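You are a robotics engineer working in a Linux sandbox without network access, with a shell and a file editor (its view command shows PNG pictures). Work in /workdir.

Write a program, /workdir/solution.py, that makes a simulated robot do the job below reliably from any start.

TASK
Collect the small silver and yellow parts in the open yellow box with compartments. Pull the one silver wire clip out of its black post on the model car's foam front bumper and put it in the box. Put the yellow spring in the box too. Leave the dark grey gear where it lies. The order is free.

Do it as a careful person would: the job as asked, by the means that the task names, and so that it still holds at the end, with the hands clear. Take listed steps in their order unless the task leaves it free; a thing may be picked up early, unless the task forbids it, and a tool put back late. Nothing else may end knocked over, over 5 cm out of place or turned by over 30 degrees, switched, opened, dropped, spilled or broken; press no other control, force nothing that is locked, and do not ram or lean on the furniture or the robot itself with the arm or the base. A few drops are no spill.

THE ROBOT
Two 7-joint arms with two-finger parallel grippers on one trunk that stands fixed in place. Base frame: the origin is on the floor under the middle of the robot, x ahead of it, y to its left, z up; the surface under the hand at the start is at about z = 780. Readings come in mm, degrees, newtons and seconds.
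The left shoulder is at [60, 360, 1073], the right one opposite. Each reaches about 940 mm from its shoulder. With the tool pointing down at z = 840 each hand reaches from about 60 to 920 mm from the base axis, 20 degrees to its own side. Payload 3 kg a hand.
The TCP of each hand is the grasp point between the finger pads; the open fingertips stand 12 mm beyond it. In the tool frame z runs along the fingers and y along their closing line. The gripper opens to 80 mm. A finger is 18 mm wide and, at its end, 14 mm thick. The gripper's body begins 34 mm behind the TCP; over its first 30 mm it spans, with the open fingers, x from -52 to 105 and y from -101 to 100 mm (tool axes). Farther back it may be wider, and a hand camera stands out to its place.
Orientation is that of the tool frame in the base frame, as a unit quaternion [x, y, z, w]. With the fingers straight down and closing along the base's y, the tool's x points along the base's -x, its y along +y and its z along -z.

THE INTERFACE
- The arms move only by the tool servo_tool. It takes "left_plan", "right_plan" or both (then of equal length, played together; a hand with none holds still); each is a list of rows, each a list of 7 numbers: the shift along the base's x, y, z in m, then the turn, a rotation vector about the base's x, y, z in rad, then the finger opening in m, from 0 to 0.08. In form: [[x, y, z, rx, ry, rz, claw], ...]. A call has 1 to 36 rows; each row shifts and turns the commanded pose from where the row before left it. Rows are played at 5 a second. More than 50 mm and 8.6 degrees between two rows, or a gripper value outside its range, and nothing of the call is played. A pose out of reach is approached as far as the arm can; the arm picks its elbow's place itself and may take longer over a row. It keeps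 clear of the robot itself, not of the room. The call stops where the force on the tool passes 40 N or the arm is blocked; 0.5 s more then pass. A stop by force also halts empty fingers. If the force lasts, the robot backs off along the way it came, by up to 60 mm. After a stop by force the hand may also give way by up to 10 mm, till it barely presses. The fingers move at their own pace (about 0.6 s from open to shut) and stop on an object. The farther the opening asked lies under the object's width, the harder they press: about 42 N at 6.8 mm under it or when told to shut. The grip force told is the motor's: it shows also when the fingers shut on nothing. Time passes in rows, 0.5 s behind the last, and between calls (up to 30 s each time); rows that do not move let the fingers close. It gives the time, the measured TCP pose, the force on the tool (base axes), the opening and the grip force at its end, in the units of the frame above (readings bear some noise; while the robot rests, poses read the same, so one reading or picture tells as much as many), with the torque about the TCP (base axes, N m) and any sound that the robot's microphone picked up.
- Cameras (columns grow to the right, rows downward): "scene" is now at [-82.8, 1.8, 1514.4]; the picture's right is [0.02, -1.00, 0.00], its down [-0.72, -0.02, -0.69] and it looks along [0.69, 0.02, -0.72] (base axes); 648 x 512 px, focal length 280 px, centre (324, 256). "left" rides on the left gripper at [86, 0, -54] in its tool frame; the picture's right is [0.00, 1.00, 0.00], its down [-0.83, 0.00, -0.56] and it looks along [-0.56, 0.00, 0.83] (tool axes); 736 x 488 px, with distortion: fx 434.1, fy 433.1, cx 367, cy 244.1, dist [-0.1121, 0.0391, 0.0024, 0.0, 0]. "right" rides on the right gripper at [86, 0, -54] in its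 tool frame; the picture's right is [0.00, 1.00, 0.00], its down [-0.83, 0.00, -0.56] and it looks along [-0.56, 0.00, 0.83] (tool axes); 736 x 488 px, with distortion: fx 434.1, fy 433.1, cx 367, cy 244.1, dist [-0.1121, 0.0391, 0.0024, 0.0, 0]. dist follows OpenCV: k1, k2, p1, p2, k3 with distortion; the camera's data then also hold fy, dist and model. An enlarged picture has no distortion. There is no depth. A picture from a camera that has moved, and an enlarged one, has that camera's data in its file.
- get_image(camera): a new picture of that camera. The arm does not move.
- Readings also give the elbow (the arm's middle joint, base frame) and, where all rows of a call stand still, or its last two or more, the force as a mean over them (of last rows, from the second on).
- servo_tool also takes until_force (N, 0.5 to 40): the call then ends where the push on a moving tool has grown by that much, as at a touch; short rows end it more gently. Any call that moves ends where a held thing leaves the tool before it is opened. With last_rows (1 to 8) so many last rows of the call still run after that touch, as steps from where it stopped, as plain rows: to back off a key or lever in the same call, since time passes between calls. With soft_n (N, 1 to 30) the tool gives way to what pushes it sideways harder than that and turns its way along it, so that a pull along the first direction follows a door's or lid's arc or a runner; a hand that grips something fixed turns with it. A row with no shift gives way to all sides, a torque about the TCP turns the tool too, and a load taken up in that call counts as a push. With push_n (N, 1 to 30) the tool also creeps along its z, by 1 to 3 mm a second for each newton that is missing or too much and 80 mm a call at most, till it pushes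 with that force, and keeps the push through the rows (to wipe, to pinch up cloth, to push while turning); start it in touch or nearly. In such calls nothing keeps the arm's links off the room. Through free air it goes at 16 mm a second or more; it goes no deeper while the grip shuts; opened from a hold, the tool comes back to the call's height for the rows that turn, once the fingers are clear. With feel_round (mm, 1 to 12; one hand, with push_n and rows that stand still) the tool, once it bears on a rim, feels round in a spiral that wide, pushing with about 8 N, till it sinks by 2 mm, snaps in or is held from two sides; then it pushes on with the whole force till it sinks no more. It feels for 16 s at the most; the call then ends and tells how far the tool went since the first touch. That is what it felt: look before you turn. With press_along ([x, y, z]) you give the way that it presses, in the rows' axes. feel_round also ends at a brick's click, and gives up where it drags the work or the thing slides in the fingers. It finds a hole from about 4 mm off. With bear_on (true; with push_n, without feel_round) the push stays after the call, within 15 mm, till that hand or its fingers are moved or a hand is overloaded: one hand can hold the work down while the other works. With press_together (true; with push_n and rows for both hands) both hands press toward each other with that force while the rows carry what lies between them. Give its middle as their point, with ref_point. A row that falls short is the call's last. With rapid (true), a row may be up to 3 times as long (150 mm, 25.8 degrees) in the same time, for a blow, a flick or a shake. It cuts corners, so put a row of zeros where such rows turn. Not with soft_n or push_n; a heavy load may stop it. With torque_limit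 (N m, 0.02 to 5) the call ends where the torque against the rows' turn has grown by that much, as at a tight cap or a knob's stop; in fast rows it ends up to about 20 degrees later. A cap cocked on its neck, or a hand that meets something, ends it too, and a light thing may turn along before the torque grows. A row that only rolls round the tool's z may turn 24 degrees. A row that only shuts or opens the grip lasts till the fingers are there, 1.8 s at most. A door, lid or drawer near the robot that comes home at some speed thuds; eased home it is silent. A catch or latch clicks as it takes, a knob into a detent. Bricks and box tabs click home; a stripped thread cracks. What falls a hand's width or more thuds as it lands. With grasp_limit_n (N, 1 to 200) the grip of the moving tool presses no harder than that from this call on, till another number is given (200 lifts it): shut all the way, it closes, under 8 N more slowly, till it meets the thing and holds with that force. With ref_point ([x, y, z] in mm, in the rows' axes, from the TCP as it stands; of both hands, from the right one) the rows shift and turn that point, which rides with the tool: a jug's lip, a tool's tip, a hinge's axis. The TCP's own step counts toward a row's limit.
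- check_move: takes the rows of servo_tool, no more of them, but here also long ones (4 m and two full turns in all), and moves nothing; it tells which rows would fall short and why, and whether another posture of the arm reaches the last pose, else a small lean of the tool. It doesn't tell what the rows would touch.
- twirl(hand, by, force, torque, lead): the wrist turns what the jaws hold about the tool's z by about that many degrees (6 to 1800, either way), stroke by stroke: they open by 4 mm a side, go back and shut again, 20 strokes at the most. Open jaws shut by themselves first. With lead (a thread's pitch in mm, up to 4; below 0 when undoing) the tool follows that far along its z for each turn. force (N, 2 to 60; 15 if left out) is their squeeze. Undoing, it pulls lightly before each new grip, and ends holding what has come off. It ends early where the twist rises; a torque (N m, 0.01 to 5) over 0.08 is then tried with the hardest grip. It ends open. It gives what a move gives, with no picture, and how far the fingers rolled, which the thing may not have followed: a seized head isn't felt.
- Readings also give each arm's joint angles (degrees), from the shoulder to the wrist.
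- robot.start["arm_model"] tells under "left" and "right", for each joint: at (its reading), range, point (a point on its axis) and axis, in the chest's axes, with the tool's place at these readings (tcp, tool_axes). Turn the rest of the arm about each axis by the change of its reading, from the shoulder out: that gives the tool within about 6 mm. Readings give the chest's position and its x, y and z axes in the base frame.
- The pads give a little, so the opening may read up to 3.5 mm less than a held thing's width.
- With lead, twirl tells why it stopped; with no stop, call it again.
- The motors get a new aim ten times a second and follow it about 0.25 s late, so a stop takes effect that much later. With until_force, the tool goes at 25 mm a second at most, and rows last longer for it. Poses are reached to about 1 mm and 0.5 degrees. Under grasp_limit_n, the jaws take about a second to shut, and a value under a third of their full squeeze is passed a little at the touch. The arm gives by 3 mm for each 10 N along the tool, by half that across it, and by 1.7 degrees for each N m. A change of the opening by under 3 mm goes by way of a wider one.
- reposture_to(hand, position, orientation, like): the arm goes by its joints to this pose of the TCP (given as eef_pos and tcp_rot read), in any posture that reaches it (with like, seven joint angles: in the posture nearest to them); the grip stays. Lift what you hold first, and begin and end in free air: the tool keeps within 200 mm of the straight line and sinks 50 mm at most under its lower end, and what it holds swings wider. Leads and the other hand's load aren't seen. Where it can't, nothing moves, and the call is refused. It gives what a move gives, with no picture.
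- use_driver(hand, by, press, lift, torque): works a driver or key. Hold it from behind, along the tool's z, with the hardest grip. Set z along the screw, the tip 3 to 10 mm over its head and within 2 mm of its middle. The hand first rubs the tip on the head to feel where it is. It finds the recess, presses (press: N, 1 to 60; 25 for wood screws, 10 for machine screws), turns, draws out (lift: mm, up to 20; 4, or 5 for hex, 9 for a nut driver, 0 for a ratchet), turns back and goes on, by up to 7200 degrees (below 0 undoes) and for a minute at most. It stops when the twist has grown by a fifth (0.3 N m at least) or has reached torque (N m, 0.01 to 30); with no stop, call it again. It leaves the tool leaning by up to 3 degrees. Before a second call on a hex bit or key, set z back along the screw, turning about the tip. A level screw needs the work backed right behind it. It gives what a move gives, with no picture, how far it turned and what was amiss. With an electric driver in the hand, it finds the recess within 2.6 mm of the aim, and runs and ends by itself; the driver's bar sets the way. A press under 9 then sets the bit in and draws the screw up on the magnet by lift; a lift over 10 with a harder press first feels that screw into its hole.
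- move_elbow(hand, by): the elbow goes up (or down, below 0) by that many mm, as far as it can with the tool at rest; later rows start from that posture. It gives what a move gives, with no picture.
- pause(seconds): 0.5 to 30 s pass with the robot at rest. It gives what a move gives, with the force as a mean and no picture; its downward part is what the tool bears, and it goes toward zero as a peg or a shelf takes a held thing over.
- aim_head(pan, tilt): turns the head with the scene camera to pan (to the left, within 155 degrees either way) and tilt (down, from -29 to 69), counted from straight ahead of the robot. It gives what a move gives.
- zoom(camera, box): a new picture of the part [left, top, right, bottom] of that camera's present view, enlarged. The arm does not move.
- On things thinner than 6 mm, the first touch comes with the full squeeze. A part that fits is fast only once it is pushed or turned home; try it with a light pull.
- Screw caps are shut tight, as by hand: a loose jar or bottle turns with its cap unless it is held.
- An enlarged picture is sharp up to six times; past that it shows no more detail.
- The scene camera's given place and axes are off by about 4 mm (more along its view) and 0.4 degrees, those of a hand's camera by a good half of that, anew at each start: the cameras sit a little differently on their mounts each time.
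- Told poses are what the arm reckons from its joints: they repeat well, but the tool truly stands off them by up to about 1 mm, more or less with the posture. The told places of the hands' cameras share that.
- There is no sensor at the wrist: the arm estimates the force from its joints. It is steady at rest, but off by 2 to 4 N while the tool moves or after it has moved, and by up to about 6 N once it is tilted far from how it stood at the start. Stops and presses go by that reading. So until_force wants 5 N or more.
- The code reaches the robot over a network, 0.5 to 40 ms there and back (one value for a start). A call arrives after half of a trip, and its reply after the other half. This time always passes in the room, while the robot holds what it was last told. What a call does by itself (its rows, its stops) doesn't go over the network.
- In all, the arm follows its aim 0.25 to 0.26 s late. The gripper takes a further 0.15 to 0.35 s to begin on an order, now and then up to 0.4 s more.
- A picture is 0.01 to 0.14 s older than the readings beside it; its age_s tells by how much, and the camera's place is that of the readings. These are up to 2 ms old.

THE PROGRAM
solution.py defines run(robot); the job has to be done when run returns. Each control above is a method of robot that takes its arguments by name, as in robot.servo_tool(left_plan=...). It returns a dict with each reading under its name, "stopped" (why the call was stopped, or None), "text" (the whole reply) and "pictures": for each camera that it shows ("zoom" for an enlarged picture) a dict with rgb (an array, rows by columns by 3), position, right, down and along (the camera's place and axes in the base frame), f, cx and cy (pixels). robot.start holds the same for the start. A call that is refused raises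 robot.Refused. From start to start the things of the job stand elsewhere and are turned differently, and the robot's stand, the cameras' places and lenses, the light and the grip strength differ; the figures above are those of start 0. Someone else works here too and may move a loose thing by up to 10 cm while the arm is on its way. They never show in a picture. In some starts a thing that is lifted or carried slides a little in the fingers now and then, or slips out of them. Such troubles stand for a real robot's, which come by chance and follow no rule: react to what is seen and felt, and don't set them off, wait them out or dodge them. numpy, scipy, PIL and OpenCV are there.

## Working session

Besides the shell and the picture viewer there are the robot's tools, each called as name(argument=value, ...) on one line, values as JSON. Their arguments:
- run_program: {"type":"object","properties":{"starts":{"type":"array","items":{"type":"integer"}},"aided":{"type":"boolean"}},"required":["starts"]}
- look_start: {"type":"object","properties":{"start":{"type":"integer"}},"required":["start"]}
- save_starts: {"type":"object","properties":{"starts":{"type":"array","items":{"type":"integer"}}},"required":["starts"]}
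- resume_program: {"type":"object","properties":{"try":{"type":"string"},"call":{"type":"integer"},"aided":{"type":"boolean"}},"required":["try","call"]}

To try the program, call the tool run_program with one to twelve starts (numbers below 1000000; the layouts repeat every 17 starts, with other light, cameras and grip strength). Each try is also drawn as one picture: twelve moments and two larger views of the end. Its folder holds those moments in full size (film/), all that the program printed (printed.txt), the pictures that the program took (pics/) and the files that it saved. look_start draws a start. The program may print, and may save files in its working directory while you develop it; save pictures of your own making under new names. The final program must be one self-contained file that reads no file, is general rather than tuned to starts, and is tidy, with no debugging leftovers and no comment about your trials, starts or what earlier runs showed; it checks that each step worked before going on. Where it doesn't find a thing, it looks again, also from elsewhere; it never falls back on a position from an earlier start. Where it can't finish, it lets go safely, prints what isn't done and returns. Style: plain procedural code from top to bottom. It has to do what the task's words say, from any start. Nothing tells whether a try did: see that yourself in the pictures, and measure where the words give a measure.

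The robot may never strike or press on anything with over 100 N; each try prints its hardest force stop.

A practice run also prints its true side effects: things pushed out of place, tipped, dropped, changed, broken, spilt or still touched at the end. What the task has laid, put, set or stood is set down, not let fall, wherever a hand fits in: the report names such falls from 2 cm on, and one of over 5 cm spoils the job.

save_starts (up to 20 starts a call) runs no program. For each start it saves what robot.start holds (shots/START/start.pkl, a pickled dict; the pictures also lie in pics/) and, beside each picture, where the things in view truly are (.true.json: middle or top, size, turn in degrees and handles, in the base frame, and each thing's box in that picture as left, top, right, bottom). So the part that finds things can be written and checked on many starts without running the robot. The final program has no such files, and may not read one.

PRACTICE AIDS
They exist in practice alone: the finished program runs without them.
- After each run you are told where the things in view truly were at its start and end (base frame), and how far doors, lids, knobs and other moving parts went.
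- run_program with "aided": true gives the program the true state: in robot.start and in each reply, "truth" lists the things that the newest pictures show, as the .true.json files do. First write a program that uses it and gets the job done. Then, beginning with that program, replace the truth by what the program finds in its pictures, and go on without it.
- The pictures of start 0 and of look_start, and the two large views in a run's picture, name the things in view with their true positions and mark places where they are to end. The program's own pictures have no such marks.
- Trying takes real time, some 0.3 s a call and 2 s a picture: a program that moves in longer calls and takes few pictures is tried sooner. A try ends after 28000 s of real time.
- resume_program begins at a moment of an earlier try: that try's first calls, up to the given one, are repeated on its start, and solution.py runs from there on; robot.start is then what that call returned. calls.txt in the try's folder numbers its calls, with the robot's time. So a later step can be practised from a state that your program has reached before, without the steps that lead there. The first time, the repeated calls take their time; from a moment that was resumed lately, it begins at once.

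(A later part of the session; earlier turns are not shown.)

run_program(starts=[3,9,21], aided=true)

```text
start 3: the program ran to its end; ended at 774 s after 541 calls; force stops 0; side effects: none; picture: runs/062_start3/film.png
truly, at the start (base frame, mm): front left body pad middle [840.0, 137.0, 922.0], turned to -0.0 degrees (shut -12.0, open 12.0); body clip middle [836.0, 137.0, 912.0], turned -90.0 degrees; parts tray middle [416.0, -99.0, 795.0], turned -144.0 degrees; shock spring middle [570.0, -160.0, 802.0], turned -90.0 degrees; rear left body pad middle [800.0, -334.0, 955.0], turned to -0.0 degrees (shut -12.0, open 12.0); rear left wheel nut middle [750.0, -276.0, 880.0], turned -90.0 degrees; rear left wheel hub middle [762.0, -276.0, 880.0], turned to 0.0 degrees (shut 0.0, open 360.0); rear left wheel middle [772.0, -276.0, 880.0], turned -90.0 degrees; rear left tyre warmer middle [772.0, -276.0, 879.0], turned -90.0 degrees; pinion gear middle [510.0, -260.0, 787.0], turned -90.0 degrees; front left wheel nut middle [750.0, 54.0, 880.0], turned -90.0 degrees; front left wheel hub middle [762.0, 54.0, 880.0], turned to -0.0 degrees (shut 0.0, open 360.0); front left wheel middle [772.0, 54.0, 880.0], turned -90.0 degrees; front left tyre warmer middle [772.0, 54.0, 879.0], turned -90.0 degrees; dry grass stalk middle [697.0, -347.0, 784.0], turned -112.0 degrees; front left steering knuckle middle [782.0, 54.0, 882.0], turned to 0.0 degrees (shut -18.0, open 18.0)
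truly, at the end (base frame, mm): front left body pad middle [840.0, 136.0, 922.0], turned to 8.7 degrees (shut -12.0, open 12.0); body clip middle [929.0, 192.0, 787.0], turned -121.0 degrees; parts tray middle [416.0, -99.0, 795.0], turned -144.0 degrees; shock spring middle [570.0, -160.0, 802.0], turned -90.0 degrees; socket screw middle [405.0, -168.0, 786.0], turned -139.0 degrees; socket screw middle [366.0, -126.0, 786.0], turned -128.0 degrees; socket screw middle [390.0, -105.0, 786.0], turned 17.0 degrees; socket screw middle [453.0, -138.0, 786.0], turned 38.0 degrees; socket screw middle [421.0, -59.0, 786.0], turned -78.0 degrees; pinion gear middle [510.0, -260.0, 787.0], turned -90.0 degrees; socket screw middle [483.0, -90.0, 786.0], turned -33.0 degrees; hex driver middle [747.0, -584.0, 792.0], turned 4.0 degrees; hex driver middle [750.0, -552.0, 792.0], turned 1.0 degrees; hex driver middle [753.0, -520.0, 792.0], turned -2.0 degrees
truly, parts that move: front left body pad turns from -12 (shut) to 12 (open) degrees: -0 at the start, -0 to 8.7 on the way, 8.7 at the end; rear left body pad turns from -12 (shut) to 12 (open) degrees: -0 at the start, -0 to -0 on the way, -0 at the end; rear left wheel hub turns from 0 (shut) to 360 (open) degrees: 0 at the start, 0 to 0 on the way, 0 at the end; front left wheel hub turns from 0 (shut) to 360 (open) degrees: -0 at the start, -0 to -0 on the way, 0 at the end; front left steering knuckle turns from -18 (shut) to 18 (open) degrees: 0 at the start, 0 to 0 on the way, 0 at the end; left battery strap turns from 0 (shut) to 100 (open) degrees: -0 at the start, -0 to -0 on the way, -0 at the end; motor fan rotor turns from 0 (shut) to 360 (open) degrees: 0 at the start, 0 to 0 on the way, -0 at the end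; middle body pad turns from -4 (shut) to 44 (open) degrees: -0 at the start, -0 to -0 on the way, -0 at the end

start 9: the program ran to its end; ended at 706 s after 440 calls; force stops 0; side effects: crumb was pushed out of place; picture: runs/062_start9/film.png
truly, at the start (base frame, mm): front left body pad middle [740.0, 187.0, 922.0], turned to -0.0 degrees (shut -12.0, open 12.0); body clip middle [736.0, 187.0, 912.0], turned -90.0 degrees; parts tray middle [389.0, 305.0, 795.0], turned -29.0 degrees; shock spring middle [470.0, -110.0, 802.0], turned -90.0 degrees; socket screw middle [405.0, 284.0, 786.0], turned 132.0 degrees; socket screw middle [457.0, 324.0, 786.0], turned -24.0 degrees; socket screw middle [434.0, 271.0, 786.0], turned -14.0 degrees; socket screw middle [409.0, 355.0, 786.0], turned 153.0 degrees; pinion gear middle [410.0, -210.0, 787.0], turned -90.0 degrees; front left wheel nut middle [650.0, 104.0, 880.0], turned -90.0 degrees; front left wheel hub middle [662.0, 104.0, 880.0], turned to -0.0 degrees (shut 0.0, open 360.0); rear left wheel nut middle [650.0, -226.0, 880.0], turned -90.0 degrees; front left wheel middle [672.0, 104.0, 880.0], turned -90.0 degrees; front left tyre warmer middle [672.0, 104.0, 879.0], turned -90.0 degrees; front left steering knuckle middle [682.0, 104.0, 882.0], turned to 0.0 degrees (shut -18.0, open 18.0); rear left wheel middle [672.0, -226.0, 880.0], turned -90.0 degrees
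truly, at the end (base frame, mm): front left body pad middle [740.0, 187.0, 922.0], turned to 3.9 degrees (shut -12.0, open 12.0); body clip middle [410.0, 260.0, 788.0], turned -31.0 degrees; parts tray middle [389.0, 305.0, 795.0], turned -29.0 degrees; shock spring middle [470.0, -110.0, 802.0], turned -90.0 degrees; socket screw middle [405.0, 284.0, 786.0], turned 132.0 degrees; socket screw middle [434.0, 271.0, 786.0], turned -14.0 degrees; socket screw middle [351.0, 293.0, 786.0], turned 37.0 degrees; socket screw middle [457.0, 324.0, 786.0], turned -24.0 degrees; socket screw middle [409.0, 355.0, 786.0], turned 153.0 degrees; socket screw middle [353.0, 362.0, 786.0], turned 82.0 degrees; front left wheel nut middle [650.0, 104.0, 880.0], turned -90.0 degrees; front left wheel hub middle [662.0, 104.0, 880.0], turned to -0.0 degrees (shut 0.0, open 360.0); front left wheel middle [672.0, 104.0, 880.0], turned -90.0 degrees; front left tyre warmer middle [672.0, 104.0, 879.0], turned -90.0 degrees; front left steering knuckle middle [682.0, 104.0, 882.0], turned to 0.0 degrees (shut -18.0, open 18.0); dusting brush middle [680.0, 390.0, 791.0], turned -4.0 degrees
truly, parts that move: front left body pad turns from -12 (shut) to 12 (open) degrees: -0 at the start, -0 to 3.9 on the way, 3.9 at the end; front left wheel hub turns from 0 (shut) to 360 (open) degrees: -0 at the start, -0 to -0 on the way, -0 at the end; front left steering knuckle turns from -18 (shut) to 18 (open) degrees: 0 at the start, 0 to 0 on the way, 0 at the end; rear left body pad turns from -12 (shut) to 12 (open) degrees: -0 at the start, -0 to -0 on the way, -0 at the end; motor fan rotor turns from 0 (shut) to 360 (open) degrees: 0 at the start, 0 to 0 on the way, 0 at the end;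 middle body pad turns from -4 (shut) to 44 (open) degrees: -0 at the start, -0 to -0 on the way, -0 at the end; car power button slides from 0 (shut) to 2 (open) mm: -0 at the start, -0 to -0 on the way, -0 at the end; front right body pad turns from -12 (shut) to 12 (open) degrees: -0 at the start, -0 to -0 on the way, -0 at the end

start 21: the program ran to its end; ended at 409 s after 289 calls; force stops 0; side effects: none; picture: runs/062_start21/film.png
truly, at the start (base frame, mm): front left body pad middle [790.0, 187.0, 922.0], turned to -0.0 degrees (shut -12.0, open 12.0); body clip middle [786.0, 187.0, 912.0], turned -90.0 degrees; parts tray middle [344.0, -124.0, 795.0], turned -2.0 degrees; shock spring middle [520.0, -110.0, 802.0], turned -90.0 degrees; rear left body pad middle [750.0, -284.0, 955.0], turned to -0.0 degrees (shut -12.0, open 12.0); rear left wheel nut middle [700.0, -226.0, 880.0], turned -90.0 degrees; front left wheel nut middle [700.0, 104.0, 880.0], turned -90.0 degrees; rear left wheel hub middle [712.0, -226.0, 880.0], turned to 0.0 degrees (shut 0.0, open 360.0); rear left wheel middle [722.0, -226.0, 880.0], turned -90.0 degrees; front left wheel hub middle [712.0, 104.0, 880.0], turned to -0.0 degrees (shut 0.0, open 360.0); rear left tyre warmer middle [721.0, -226.0, 879.0], turned -90.0 degrees; front left wheel middle [722.0, 104.0, 880.0], turned -90.0 degrees; front left tyre warmer middle [722.0, 104.0, 879.0], turned -90.0 degrees; front left steering knuckle middle [732.0, 104.0, 882.0], turned to 0.0 degrees (shut -18.0, open 18.0); leaf crumb middle [671.0, 200.0, 784.0], turned -112.0 degrees; dusting brush middle [730.0, 390.0, 791.0], turned -4.0 degrees
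truly, at the end (base frame, mm): front left body pad middle [790.0, 187.0, 922.0], turned to -2.3 degrees (shut -12.0, open 12.0); body clip middle [384.0, -157.0, 788.0], turned -3.0 degrees; parts tray middle [344.0, -124.0, 795.0], turned -2.0 degrees; socket screw middle [368.0, -135.0, 786.0], turned 159.0 degrees; socket screw middle [400.0, -134.0, 786.0], turned 14.0 degrees; socket screw middle [316.0, -152.0, 786.0], turned 64.0 degrees; pinion gear middle [460.0, -210.0, 787.0], turned -90.0 degrees; socket screw middle [286.0, -89.0, 786.0], turned 109.0 degrees; rear left wheel nut middle [700.0, -226.0, 880.0], turned -90.0 degrees; rear left wheel hub middle [712.0, -226.0, 880.0], turned to 0.0 degrees (shut 0.0, open 360.0); rear left wheel middle [722.0, -226.0, 880.0], turned -90.0 degrees; rear left tyre warmer middle [721.0, -226.0, 879.0], turned -90.0 degrees; hex driver middle [697.0, -534.0, 792.0], turned 4.0 degrees; hex driver middle [700.0, -502.0, 792.0], turned 1.0 degrees; wheel wrench middle [660.0, -610.0, 793.0], turned -6.0 degrees; hex driver middle [703.0, -470.0, 792.0], turned -2.0 degrees
truly, parts that move: front left body pad turns from -12 (shut) to 12 (open) degrees: -0 at the start, -2.3 to -0 on the way, -2.3 at the end; rear left body pad turns from -12 (shut) to 12 (open) degrees: -0 at the start, -0 to -0 on the way, -0 at the end; rear left wheel hub turns from 0 (shut) to 360 (open) degrees: 0 at the start, 0 to 0 on the way, 0 at the end; front left wheel hub turns from 0 (shut) to 360 (open) degrees: -0 at the start, -0 to -0 on the way, -0 at the end; front left steering knuckle turns from -18 (shut) to 18 (open) degrees: 0 at the start, 0 to 0 on the way, 0 at the end; left battery strap turns from 0 (shut) to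 100 (open) degrees: -0 at the start, -0 to -0 on the way, -0 at the end; motor fan rotor turns from 0 (shut) to 360 (open) degrees: 0 at the start, 0 to 0 on the way, 0 at the end; middle body pad turns from -4 (shut) to 44 (open) degrees: -0 at the start, -0 to -0 on the way, -0 at the end
```

```bash
cd /workdir && cp final_v8.py solution.py; for r in runs/062_*; do echo $r; grep -h "^CASE\|^RES" $r/log.txt | cut -c1-200; done
```

```text
runs/062_start21
CASE laid [ 43.  101.8 784. ] (32.0, 81)
RES [-1.4 -0.1] 0.86 left ((0, -48), 23, 'lead', 'gap', 0.4, 'dz', (1.2)) False [ 12.  174.8 784. ] (33.0, 81)
RES [-1.2 -0.6] 0.97 left ((180, 0), 23, '', 'gap', 0.1, 'dz', (0.9)) True [ 12.  174.8 862. ] (32.0, 81)
CASE laid [ 47.  104.8 784. ] (-148.0, 81)
RES [-1.  -1.1] 0.93 left ((180, -48), 23, 'lead', 'gap', 0.8, 'dz', (2.8)) False [ 14.  182.8 784. ] (-131.0, 81)
RES [-1.3 -1. ] 0.97 left ((0, 0), 23, '', 'gap', 0.8, 'dz', (1.5)) True [ 12.  182.8 862. ] (-109.0, 75)
CASE laid [-68.  127.8 977. ] (-71.0, 84)
RES [-2.2 -0.9] 0.92 left ((15, 0), 25, '', 'gap', 0.4, 'dz', (3.5)) False [-186.     0.8  784. ] (93.0, 112)
RES [-0.2 -1.1] 0.93 left ((0, 0), 23, '', 'gap', 0.4, 'dz', (0.6)) True [-185.     0.8  866. ] (90.0, 111)
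runs/062_start3
CASE laid [ 40.5 102.8 784. ] (32.0, 81)
RES [-0.1  0.1] 0.66 left ((345, -48), 31, 'lead', 'gap', 0.0, 'dz', (1.0)) False [ 45.5  93.8 787. ] (-156.0, 112)
RES [-0.9  2.3] 0.94 left ((0, -48), 23, 'lead', 'gap', 0.8, 'dz', (0.9)) False [ 15.5 168.8 787. ] (-156.0, 112)
RES [-1.2  0.8] 0.97 left ((180, 0), 23, '', 'gap', 0.4, 'dz', (0.1)) True [ 15.5 168.8 867. ] (-159.0, 108)
CASE laid [ 37.5  99.8 787. ] (37.0, 112)
RES [-1.1 -0.9] 0.96 left ((150, -48), 65, 'lead', 'gap', 0.0, 'dz', (1.9)) False [ 22.5  97.8 787. ] (-10.0, 112)
RES [-0.4  0.8] 0.96 left ((195, -48), 31, 'lead', 'gap', 0.0, 'dz', (1.7)) False [ 20.5  97.8 787. ] (8.0, 112)
RES [ 0.2 -0.3] 0.87 left ((180, -48), 23, 'lead', 'gap', 0.4, 'dz', (0.7)) False [-35.5 154.8 787. ] (14.0, 112)
RES [0.1 0.3] 0.98 left ((0, 0), 23, '', 'gap', 0.8, 'dz', (-0.1)) True [-35.5 154.8 866. ] (14.0, 108)
CASE laid [ 43.5  87.8 787. ] (-94.0, 112)
RES [-1.9 -0.5] 0.87 left ((330, -48), 65, 'lead', 'gap', 0.0, 'dz', (0.2)) False [180.5 138.8 787. ] (-121.0, 112)
RES [-65.8 290.9] 0.53 left ((165, 0), 31, 'lead', 'gap', 0.0, 'dz', (-0.1)) False [180.5 138.8 787. ] (-121.0, 112)
RES not found
runs/062_start9
CASE laid [ 25.8  94.8 784. ] (50.0, 81)
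RES [-2.5 -0.3] 0.9 left ((0, -48), 23, 'lead', 'gap', 0.0, 'dz', (1.3)) False [ 43.8  95.8 787. ] (-72.0, 112)
RES [-3.7 -0.1] 0.98 left ((315, -48), 42, 'lead', 'gap', 0.2, 'dz', (1.6)) False [ 15.8 165.8 787. ] (-114.0, 112)
RES [-2.1 -0. ] 0.98 left ((180, 0), 23, '', 'gap', 0.8, 'dz', (0.6)) True [ 15.8 165.8 866. ] (-119.0, 111)
CASE laid [ 35.8  98.8 787. ] (62.0, 112)
RES [-2.1  0.5] 0.96 left ((150, -48), 37, 'lead', 'gap', 0.0, 'dz', (2.2)) False [ 34.8  99.8 787. ] (24.0, 112)
RES [-3.1  0.3] 0.96 left ((180, -48), 23, 'lead', 'gap', 0.8, 'dz', (1.1)) False [  1.8 173.8 787. ] (22.0, 112)
RES [-2.  -0.7] 0.97 left ((0, 0), 23, '', 'gap', 1.2, 'dz', (0.5)) True [  2.8 174.8 866. ] (40.0, 85)
CASE laid [ 50.8  83.8 787. ] (-143.0, 112)
RES [-3.5  1.1] 0.9 left ((15, -48), 77, 'lead', 'gap', 0.0, 'dz', (1.7)) False [ 51.8  83.8 787. ] (-162.0, 112)
RES [-3.3  1.1] 0.97 left ((345, -48), 77, 'lead', 'gap', 0.0, 'dz', (1.1)) False [ 49.8  83.8 787. ] (-126.0, 112)
RES [-3.3  0.3] 0.98 left ((0, -48), 75, 'lead', 'gap', 0.0, 'dz', (1.5)) False [ 50.8  85.8 787. ] (-169.0, 112)
RES [-2.7  1.1] 0.97 left ((15, -48), 31, 'lead', 'gap', 0.2, 'dz', (1.1)) False [ 18.8 158.8 787. ] (-153.0, 112)
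RES [-2.1  1. ] 0.97 left ((180, 0), 23, '', 'gap', 1.0, 'dz', (0.7)) True [ 17.8 158.8 866. ] (-147.0, 110)
```

```bash
cd /workdir; md5sum solution.py final_v8.py; diff <(cat src/p*.py) final_v8.py; ls runs | tail -4
```

```text
0372ca918129d759fe4303fefd3e67b7  solution.py
0372ca918129d759fe4303fefd3e67b7  final_v8.py
173,176d172
< def slipped():
<     return "left the tool" in (state["now"]["stopped"] or "")
< 
< 
178,182c174,175
<     """Whether a part is between the pads. A slip may only have turned it, so they then shut and feel for it again."""
<     least, most = part["held"]
<     if state["opening"][hand] == 0 and slipped() and least > 0:
<         set_fingers(hand, 0)
<     return state["opening"][hand] == 0 and least < gap(hand) < most and not slipped()
---
>     slipped = "left the tool" in (state["now"]["stopped"] or "")
>     return state["opening"][hand] == 0 and part["held"][0] < gap(hand) < part["held"][1] and not slipped
766c759
<     """A picture of a place from as nearly above it as the arm can get, or from aside if the car overhangs it."""
---
>     """A picture of a place from as nearly above it as the arm can get."""
768,769c761
<     overhung = target[2] <= MAT and off_points(target, car_points()) < 10
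<     for pitch, slant in ((10, 45),) if overhung else ((-28, 2), (-15, 8), (0, 22), (10, 40)):
---
>     for pitch, slant in ((-28, 2), (-15, 8), (0, 22), (10, 40)):
1133,1134c1125
<     for out in (8.5, 17, 25.5, 34):
<         going = going and holds(hand, LOOP)
---
>     for _ in range(4):
1137,1138c1128,1129
<         going = going and (move(hand, grasp - axes.apply([out, 0, 0]), yaw, CLIP_PITCH, 3) or slipped())
<         going = going and np.linalg.norm(push(hand) - at_rest) < 8
---
>         going = going and holds(hand, LOOP) and shift(hand, axes.apply([-8.5, 0, 0]), 3)
>         going = going and np.linalg.norm(push(hand) - at_rest) < 6
1205,1206c1196,1197
<         bumper = (state["car"]["hub"] + turned(state["car"]["yaw"]).apply([50, 90, 0]))[:2]
<         pose = search_bench(clip_on_bench, state["last_seen"], [np.r_[bumper, BUMPER_TOP], np.r_[bumper, MAT]])
---
>         bumper = np.r_[(state["car"]["hub"] + turned(state["car"]["yaw"]).apply([50, 90, 0]))[:2], BUMPER_TOP]
>         pose = search_bench(clip_on_bench, state["last_seen"], [bumper])
061_start5
062_start21
062_start3
062_start9
```

```bash
cd /workdir && ls && md5sum solution.py final_v8.py && cat build.sh && wc -l src/*.py && diff -r src src_v8 | head -200
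```

```text
__pycache__
build.sh
cal_dev.py
dev.py
e_drag.py
e_drop.py
e_edge.py
e_geo.py
e_hand.py
e_pull.py
e_rec.py
e_shape.py
e_sq.py
e_stick.py
e_stick2.py
e_under.py
e_unstick.py
e_wall.py
exp1.py
exp2.py
exp3.py
exp4.py
exp5.py
f.sh
final_v8.py
lg.sh
lib0.py
lk.py
lying.py
m.py
mk.sh
mkset.py
mont.py
pics
pl.py
runs
shim.py
shots
slide.py
solution.py
src
src_v1
src_v2
src_v3
src_v4
src_v5
src_v6
src_v7
src_v8
st.py
start0
t1.py
t10.py
t11.py
t12.py
t13.py
t14.py
t15.py
t16.py
t17.py
t18.py
t19.py
t2.py
t20.py
t21.py
t22.py
t23.py
t24.py
t25.py
t26.out
t26.py
t27.py
t28.py
t3.py
t4.py
t5.py
t6.py
t7.py
t8.py
t9.py
t_mat.py
t_mat2.py
tri.py
v
0372ca918129d759fe4303fefd3e67b7  solution.py
0372ca918129d759fe4303fefd3e67b7  final_v8.py
#!/bin/bash
cat src/p*.py > m.py
if [ "$1" = final ]; then cp m.py solution.py; else cat m.py shim.py > solution.py; fi
python3 -c "import m"
   64 src/p1_head.py
  139 src/p2_motion.py
  123 src/p3_camera.py
  318 src/p4_find.py
  646 src/p5_task.py
 1290 total
diff -r src/p2_motion.py src_v8/p2_motion.py
109,112d108
< def slipped():
<     return "left the tool" in (state["now"]["stopped"] or "")
< 
< 
114,118c110,111
<     """Whether a part is between the pads. A slip may only have turned it, so they then shut and feel for it again."""
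<     least, most = part["held"]
<     if state["opening"][hand] == 0 and slipped() and least > 0:
<         set_fingers(hand, 0)
<     return state["opening"][hand] == 0 and least < gap(hand) < most and not slipped()
---
>     slipped = "left the tool" in (state["now"]["stopped"] or "")
>     return state["opening"][hand] == 0 and part["held"][0] < gap(hand) < part["held"][1] and not slipped
diff -r src/p5_task.py src_v8/p5_task.py
122c122
<     """A picture of a place from as nearly above it as the arm can get, or from aside if the car overhangs it."""
---
>     """A picture of a place from as nearly above it as the arm can get."""
124,125c124
<     overhung = target[2] <= MAT and off_points(target, car_points()) < 10
<     for pitch, slant in ((10, 45),) if overhung else ((-28, 2), (-15, 8), (0, 22), (10, 40)):
---
>     for pitch, slant in ((-28, 2), (-15, 8), (0, 22), (10, 40)):
489,490c488
<     for out in (8.5, 17, 25.5, 34):
<         going = going and holds(hand, LOOP)
---
>     for _ in range(4):
493,494c491,492
<         going = going and (move(hand, grasp - axes.apply([out, 0, 0]), yaw, CLIP_PITCH, 3) or slipped())
<         going = going and np.linalg.norm(push(hand) - at_rest) < 8
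---
>         going = going and holds(hand, LOOP) and shift(hand, axes.apply([-8.5, 0, 0]), 3)
>         going = going and np.linalg.norm(push(hand) - at_rest) < 6
561,562c559,560
<         bumper = (state["car"]["hub"] + turned(state["car"]["yaw"]).apply([50, 90, 0]))[:2]
<         pose = search_bench(clip_on_bench, state["last_seen"], [np.r_[bumper, BUMPER_TOP], np.r_[bumper, MAT]])
---
>         bumper = np.r_[(state["car"]["hub"] + turned(state["car"]["yaw"]).apply([50, 90, 0]))[:2], BUMPER_TOP]
>         pose = search_bench(clip_on_bench, state["last_seen"], [bumper])
```

```bash
cd /workdir && ./build.sh final && cp -r src src_v9 && cp solution.py final_v9.py && awk 'length>120' solution.py | wc -l && md5sum solution.py && cat src/p1_head.py src/p2_motion.py src/p3_camera.py
```

```text
0
773bf63ca5f9e37a4129d6be66eef50d  solution.py
"""Put the body clip of the model car and the yellow spring into the parts box.

Lengths are in mm and angles in degrees, in the base frame unless a comment says otherwise.
"""
from itertools import product

import cv2
import numpy as np
from scipy import ndimage, optimize
from scipy.spatial.transform import Rotation

BENCH = 780.0
UP = np.array([0.0, 0.0, 1.0])
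SIDE, OTHER = {"left": 1, "right": -1}, {"left": "right", "right": "left"}
SHOULDER = {"left": np.array([60.0, 360.0, 1073.0]), "right": np.array([60.0, -360.0, 1073.0])}
ARM_REACH = 800.0                       # from the shoulder, level, with the fingers down on the bench
FINGERTIP = 12.0                        # beyond the TCP

# One half of a hand as boxes (low corner, high corner) in tool axes; a finger's y counts from its pad.
HAND_BOXES = np.array([[[-20, 0, -108], [20, 101, -34]], [[-52, 0, -84], [-28, 17, -44]],
                       [[20, 0, -98], [75, 8, -68]], [[75, 0, -84], [104, 17, -49]],
                       [[-46, 0, -200], [46, 100, -106]]])
FINGER_BOXES = np.array([[[-9, 0, -6], [9, 14, 12]], [[-11, 0, -20], [11, 22, -6]], [[-12, 0, -34], [12, 26, -20]]])

# The car, in its own axes from its near front hub: x across it away from the robot, y to its front.
WHEEL_HEIGHT = BENCH + 100.0            # hub of a car that is on its stand
WHEELBASE = 330.0
MAT, BUMPER_TOP = BENCH + 3.0, BENCH + 102.0
MAT_CORNERS = np.array([[-95.0, -600.0], [400.0, 310.0]])
SEAM = 60.0                             # from the mat's edge to the gap between the two bench tops
LOOP_FROM_HUB = np.array([76.5, 83.0, 32.5])
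# One side of the clip's loop, from its tip to its neck, counted from the loop's middle.
HALF_LOOP = np.array([[-5.6, 0.0, -1.8], [-4.2, 1.9, -1.35], [-2.2, 3.45, -0.7], [0.0, 4.3, 0.0],
                      [2.2, 3.95, 0.7], [4.0, 2.9, 1.3], [6.0, 1.5, 1.9]])
# The whole clip, from the end of its wavy leg round the loop to the end of its straight leg.
CLIP_WIRE = np.array([[13.6, -3.8, -0.7], [9.8, -2.3, -0.1], [4.0, -4.0, 0.7], [-2.5, -1.2, 1.6], [-9.0, -4.1, 0.0],
                      [-12.3, -2.6, -0.9], [-14.4, -0.2, -1.4], [-12.3, 2.3, -0.9], [-8.7, 4.2, 0.0],
                      [-2.2, 1.6, 1.6], [-1.2, 0.7, 1.4], [15.5, 0.2, -1.4]])
# Where it shows no wire: inside its loop and beyond its ends.
CLIP_BLANKS = np.array([[-8.5, 0, 0]] + [[x, y, -1] for x in (-19, 20) for y in (-3, -1.5, 0, 1.5)])
# The two ways it can lie: roll, tilt, and where along it the wire then stands high enough for a tilted pad.
CLIP_RESTS = ((0, 0, -3), (180, -12, 9))
SURE, LIKELY = 0.65, 0.55               # matches of shapes: one that leaves no doubt, one that bears out a belief

# The box, in its own axes: x along its length.
BOX_HALF = np.array([80.0, 63.7])
BOX_FLOOR, BOX_RIM = BENCH + 3.5, BENCH + 31.0
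DIVIDERS = np.array([[[-80, -1], [80, -1]], [[-47, -64], [-47, -1]], [[0, -64], [0, -1]],
                     [[-27.5, -1], [-27.5, 64]], [[25, -1], [25, 64]]])

SPRING_RADIUS, SPRING_LENGTH = 11.0, 45.0

CLIP_PITCH = 12.0                       # the fingertips lean in under the pad on the post
CLIP_GRIP = np.array([-5.0, 0.0, 6.5])  # the loop's middle, in tool axes
CARRY_HEIGHT, HIGH_OVER_CAR = BENCH + 95.0, BENCH + 210.0

# For each part: its length and width, those of the piece that the pads can catch, where along it they go, how far
# over the ground the fingertips take it when it lies, the squeeze in N, and the openings that show that it is held.
# A lying clip is taken gently by the ends of its legs, which are flat but too thin to show in the opening.
CLIP = {"size": (31, 9), "catch": (12, 8), "grip_at": 12, "tips": 0, "squeeze": 5, "held": (-1, 13)}
SPRING = {"size": (45, 22), "catch": (45, 22), "grip_at": 0, "tips": 6, "squeeze": 15, "held": (15, 27)}
LOOP = {"squeeze": 10, "held": (0.5, 13)}

state = {}


# ---------------------------------------------------------------- moving

def turned(yaw):
    return Rotation.from_euler("z", yaw, degrees=True)


def tool(yaw, pitch=0.0):
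    """Fingers down, their tips leaning ahead by pitch, and the whole turned by yaw."""
    return turned(yaw) * Rotation.from_euler("y", 180.0 - pitch, degrees=True)


def tool_pose(hand):
    now = state["now"]
    return np.array(now[hand + "_eef_pos"], float), Rotation.from_quat(now[hand + "_tcp_rot"])


def tool_angles(hand):
    """The present yaw, counted on from the last one asked for, and the pitch."""
    rotation = tool_pose(hand)[1]
    across = rotation.apply([0, 1, 0])
    yaw = np.degrees(np.arctan2(-across[0], across[1]))
    yaw += 360 * np.round((state["yaw"][hand] - yaw) / 360)
    fingers = (turned(-yaw) * rotation).apply([0, 0, 1])
    return yaw, np.degrees(np.arctan2(fingers[0], -fingers[2]))


def bearing(hand, point):
    """The direction from the shoulder to a point: the yaw at which the wrist is least twisted."""
    way = np.asarray(point[:2]) - SHOULDER[hand][:2]
    return np.degrees(np.arctan2(way[1], way[0]))


def spare_reach(point):
    """How much farther than a point of the bench the nearer arm reaches."""
    return ARM_REACH - min(np.linalg.norm(point[:2] - shoulder[:2]) for shoulder in SHOULDER.values())


def reachable_yaw(hand, point, yaw):
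    """The same direction as a yaw, counted so that it lies in the wrist's range."""
    middle = bearing(hand, point) - 45 * SIDE[hand]
    return middle + (yaw - middle + 180) % 360 - 180


def plan_rows(hand, goals, step, turn_step, eased):
    """Rows that lead the tool through goals, each a (position, yaw, pitch)."""
    position, rotation = tool_pose(hand)
    before = np.r_[position, tool_angles(hand)]
    rows = []
    for goal in goals:
        after = np.r_[goal[0], goal[1], goal[2]]
        change = after - before
        count = max(np.linalg.norm(change[:3]) / step, np.linalg.norm(change[3:]) / turn_step)
        shares = np.linspace(0, 1, int(count * (1.5 if eased else 1)) + 2)[1:]
        for share in shares * shares * (3 - 2 * shares) if eased else shares:
            at = before + share * change
            aim = tool(at[3], at[4])
            turn = (aim * rotation.inv()).as_rotvec()
            rows.append([*((at[:3] - position) / 1000), *turn, state["opening"][hand] / 1000])
            position, rotation = at[:3], aim
        before = after
    return [[float(value) for value in row] for row in rows]


def in_reach(hand, *goals):
    rows = plan_rows(hand, goals, 80.0, 20.0, False)
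    try:
        return "fall short" not in state["robot"].check_move(**{hand + "_plan": rows})["text"]
    except state["robot"].Refused:
        return False


def move(hand, position, yaw, pitch=0.0, step=45.0, **options):
    """Go straight to a pose, by at most step a row. Tells whether the tool got there."""
    rows = plan_rows(hand, [(position, yaw, pitch)], step, 7.5, "until_force" not in options)
    for first in range(0, len(rows), 36):
        state["now"] = state["robot"].servo_tool(**{hand + "_plan": rows[first:first + 36]}, **options)
        state["yaw"][hand] += np.degrees(sum(row[5] for row in rows[first:first + 36]))
        if state["now"]["stopped"]:
            break
    state["yaw"][hand] = tool_angles(hand)[0]
    return not state["now"]["stopped"] and np.linalg.norm(tool_pose(hand)[0] - position) < 4


def shift(hand, by, step=45.0, **options):
    return move(hand, tool_pose(hand)[0] + by, *tool_angles(hand), step, **options)


def set_fingers(hand, opening, **options):
    state["opening"][hand] = opening
    rows = [[0, 0, 0, 0, 0, 0, opening / 1000]] * 5
    state["now"] = state["robot"].servo_tool(**{hand + "_plan": rows}, **options)


def rise(hand, height, step=45.0):
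    below = height - tool_pose(hand)[0][2]
    return below < 3 or shift(hand, below * UP, step)


def gap(hand):
    return state["now"][hand + "_width"]


def push(hand):
    return np.array(state["now"][hand + "_wrist_force"], float)


def slipped():
    return "left the tool" in (state["now"]["stopped"] or "")


def holds(hand, part):
    """Whether a part is between the pads. A slip may only have turned it, so they then shut and feel for it again."""
    least, most = part["held"]
    if state["opening"][hand] == 0 and slipped() and least > 0:
        set_fingers(hand, 0)
    return state["opening"][hand] == 0 and least < gap(hand) < most and not slipped()


def park(hand):
    """Lift the hand clear of the work and take it out to its own side."""
    if hand is not None and rise(hand, HIGH_OVER_CAR):
        move(hand, np.array([380.0, 560.0 * SIDE[hand], BENCH + 300]), 0.0)
    state["working"] = None


def take_hand(*places):
    """The hand to work at these places with: the one at work if it reaches them easily, else the nearer."""
    far = {hand: max(np.linalg.norm(SHOULDER[hand][:2] - place[:2]) for place in places) for hand in SIDE}
    hand = state["working"] if far.get(state["working"], np.inf) < 730 else min(far, key=far.get)
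    return work_with(hand)


def work_with(hand):
    if state["working"] != hand:
        park(state["working"])
    state["working"] = hand
    return hand


# ---------------------------------------------------------------- cameras

def project(camera, points):
    offset = np.asarray(points, float) - camera["position"]
    depth = np.maximum(offset @ camera["along"], 1.0)
    x, y = offset @ camera["right"] / depth, offset @ camera["down"] / depth
    if "dist" in camera:
        k1, k2, p1, p2, k3 = camera["dist"]
        r = x * x + y * y
        gain = 1 + r * (k1 + r * (k2 + r * k3))
        x, y = (x * gain + 2 * p1 * x * y + p2 * (r + 2 * x * x),
                y * gain + 2 * p2 * x * y + p1 * (r + 2 * y * y))
    return np.stack([camera["cx"] + camera["f"] * x, camera["cy"] + camera.get("fy", camera["f"]) * y], -1)


def on_level(picture, pixels, height):
    """Where the rays of an enlarged picture's pixels meet a level plane."""
    pixels = np.asarray(pixels, float)
    rays = (picture["along"] + (pixels[..., :1] - picture["cx"]) / picture["f"] * picture["right"]
            + (pixels[..., 1:] - picture["cy"]) / picture["f"] * picture["down"])
    return picture["position"] + rays * (height - picture["position"][2]) / np.minimum(rays[..., 2:], -0.01)


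def pixels_per_mm(picture, point):
    return picture["f"] / max((np.asarray(point) - picture["position"]) @ picture["along"], 1.0)


def sample(image, pixels, outside=0.0):
    return ndimage.map_coordinates(image, [pixels[..., 1], pixels[..., 0]], order=1, cval=outside)


def scale_at_middle(picture, height):
    return pixels_per_mm(picture, on_level(picture, np.array(picture["rgb"].shape[1::-1]) / 2, height))


def log_brightness(picture, blur):
    return np.log(cv2.GaussianBlur(picture["rgb"].astype(np.float32).mean(2), (0, 0), blur) + 10)


def from_above(picture, middle, reach, fine):
    """A level square round a point, at fine cells a mm: where each cell lies, and its colour."""
    axis = np.arange(-reach, reach + 0.01, 1 / fine)
    places = middle + np.stack(np.meshgrid(axis, axis, [0], indexing="ij"), -1)[:, :, 0]
    blur = max(0.6 * pixels_per_mm(picture, middle) / fine, 0.3)
    rgb = cv2.GaussianBlur(picture["rgb"].astype(np.float32), (0, 0), blur)
    pixels = project(picture, places).astype(np.float32)
    return places, cv2.remap(rgb, pixels, None, cv2.INTER_LINEAR, borderMode=cv2.BORDER_REPLICATE)


def grid_search(score, start, stages):
    """Maximise a score of many candidates at once, over ever finer grids of (reach, step)."""
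    best = np.asarray(start, float)
    for reach, step in stages:
        axes = [np.arange(-r, r + step / 2, step) for r in np.broadcast_to(reach, best.shape)]
        candidates = best + np.stack(np.meshgrid(*axes, indexing="ij"), -1).reshape(-1, len(best))
        scores = np.concatenate([score(part) for part in np.array_split(candidates, len(candidates) // 8000 + 1)])
        best = candidates[scores.argmax()]
    return best, scores.max()


def moved_camera(camera, rotation, offset):
    axes = {name: rotation.apply(camera[name]) for name in ("right", "down", "along")}
    return {**camera, **axes, "position": rotation.apply(camera["position"]) + offset}


def calibrate(hand, picture):
    """Find how a hand's camera truly sits, from the edges between the black pads and the white fingers."""
    position, rotation = tool_pose(hand)
    mount = moved_camera(picture, rotation.inv(), -rotation.inv().apply(position))
    half = state["now"][hand + "_width"] / 2
    edges = []                          # a point on an edge and a step to its white side, in tool axes
    for side in (-1, 1):
        edges += [((8.8, side * (half + 9.55), z), (0, side * 0.3, 0)) for z in np.linspace(-5.1, 8, 14)]
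        edges += [((8.8, side * (half + y), -5.7), (0, 0, -0.3)) for y in np.linspace(8.65, 9.25, 4)]
        edges += [((x, side * (half + 8.35), -5.7), (0, side * 0.3, 0)) for x in np.linspace(7.8, -6, 14)]
    points, steps = np.array(edges).transpose(1, 0, 2)
    light = log_brightness(picture, 0.7)

    def contrast(errors):
        at = points - errors[:, None]
        return (sample(light, project(mount, at + steps), 4) - sample(light, project(mount, at - steps), 4)).mean(1)

    error, score = grid_search(contrast, np.zeros(3), [((8, 6, 9), 0.5), (1.0, 0.1)])
    state["mount"][hand] = mount
    state["mount_error"][hand] = error if score > 0.3 else np.zeros(3)
    return score > 0.3


def corners(centre, half):
    signs = np.array([[x, y, z] for x in (-1, 1) for y in (-1, 1) for z in (-1, 1)])
    return np.asarray(centre) + signs * np.asarray(half)


def look(name, points):
    """An enlarged picture that takes in the points, as far as the camera sees them."""
    if name == "scene":
        camera, error = state["scene"], np.zeros(3)
    else:
        state["now"] = state["robot"].pause(seconds=0.5)
        position, rotation = tool_pose(name)
        error = rotation.apply(state["mount_error"][name])
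        camera = moved_camera(state["mount"][name], rotation, position + error)
    whole = np.array(camera["rgb"].shape[1::-1])
    pixels = np.clip(project(camera, points), 0, whole)
    size = whole * np.clip((np.ptp(pixels, axis=0) / whole).max(), 1 / 6, 1)
    corner = np.clip((pixels.min(0) + pixels.max(0) - size) / 2, 0, whole - size)
    box = [int(value) for value in (*corner, *(corner + size))]
    picture = state["robot"].zoom(camera=name, box=box)["pictures"]["zoom"]
    return {**picture, "position": picture["position"] + error, "camera": name}


def view_position(hand, target, yaw, pitch, distance, slant):
    """Where the TCP stands for its camera to see a target from a distance, slant degrees off plumb."""
    ray = tool(yaw, slant).apply([0, 0, 1])
    return np.asarray(target) - distance * ray - tool(yaw, pitch).apply(state["mount"][hand]["position"])


def aim_head(pan):
    state["now"] = state["robot"].aim_head(pan=pan, tilt=48)
    state["scene"] = state["robot"].get_image(camera="scene")["pictures"]["scene"]
    state["pan"] = pan
```

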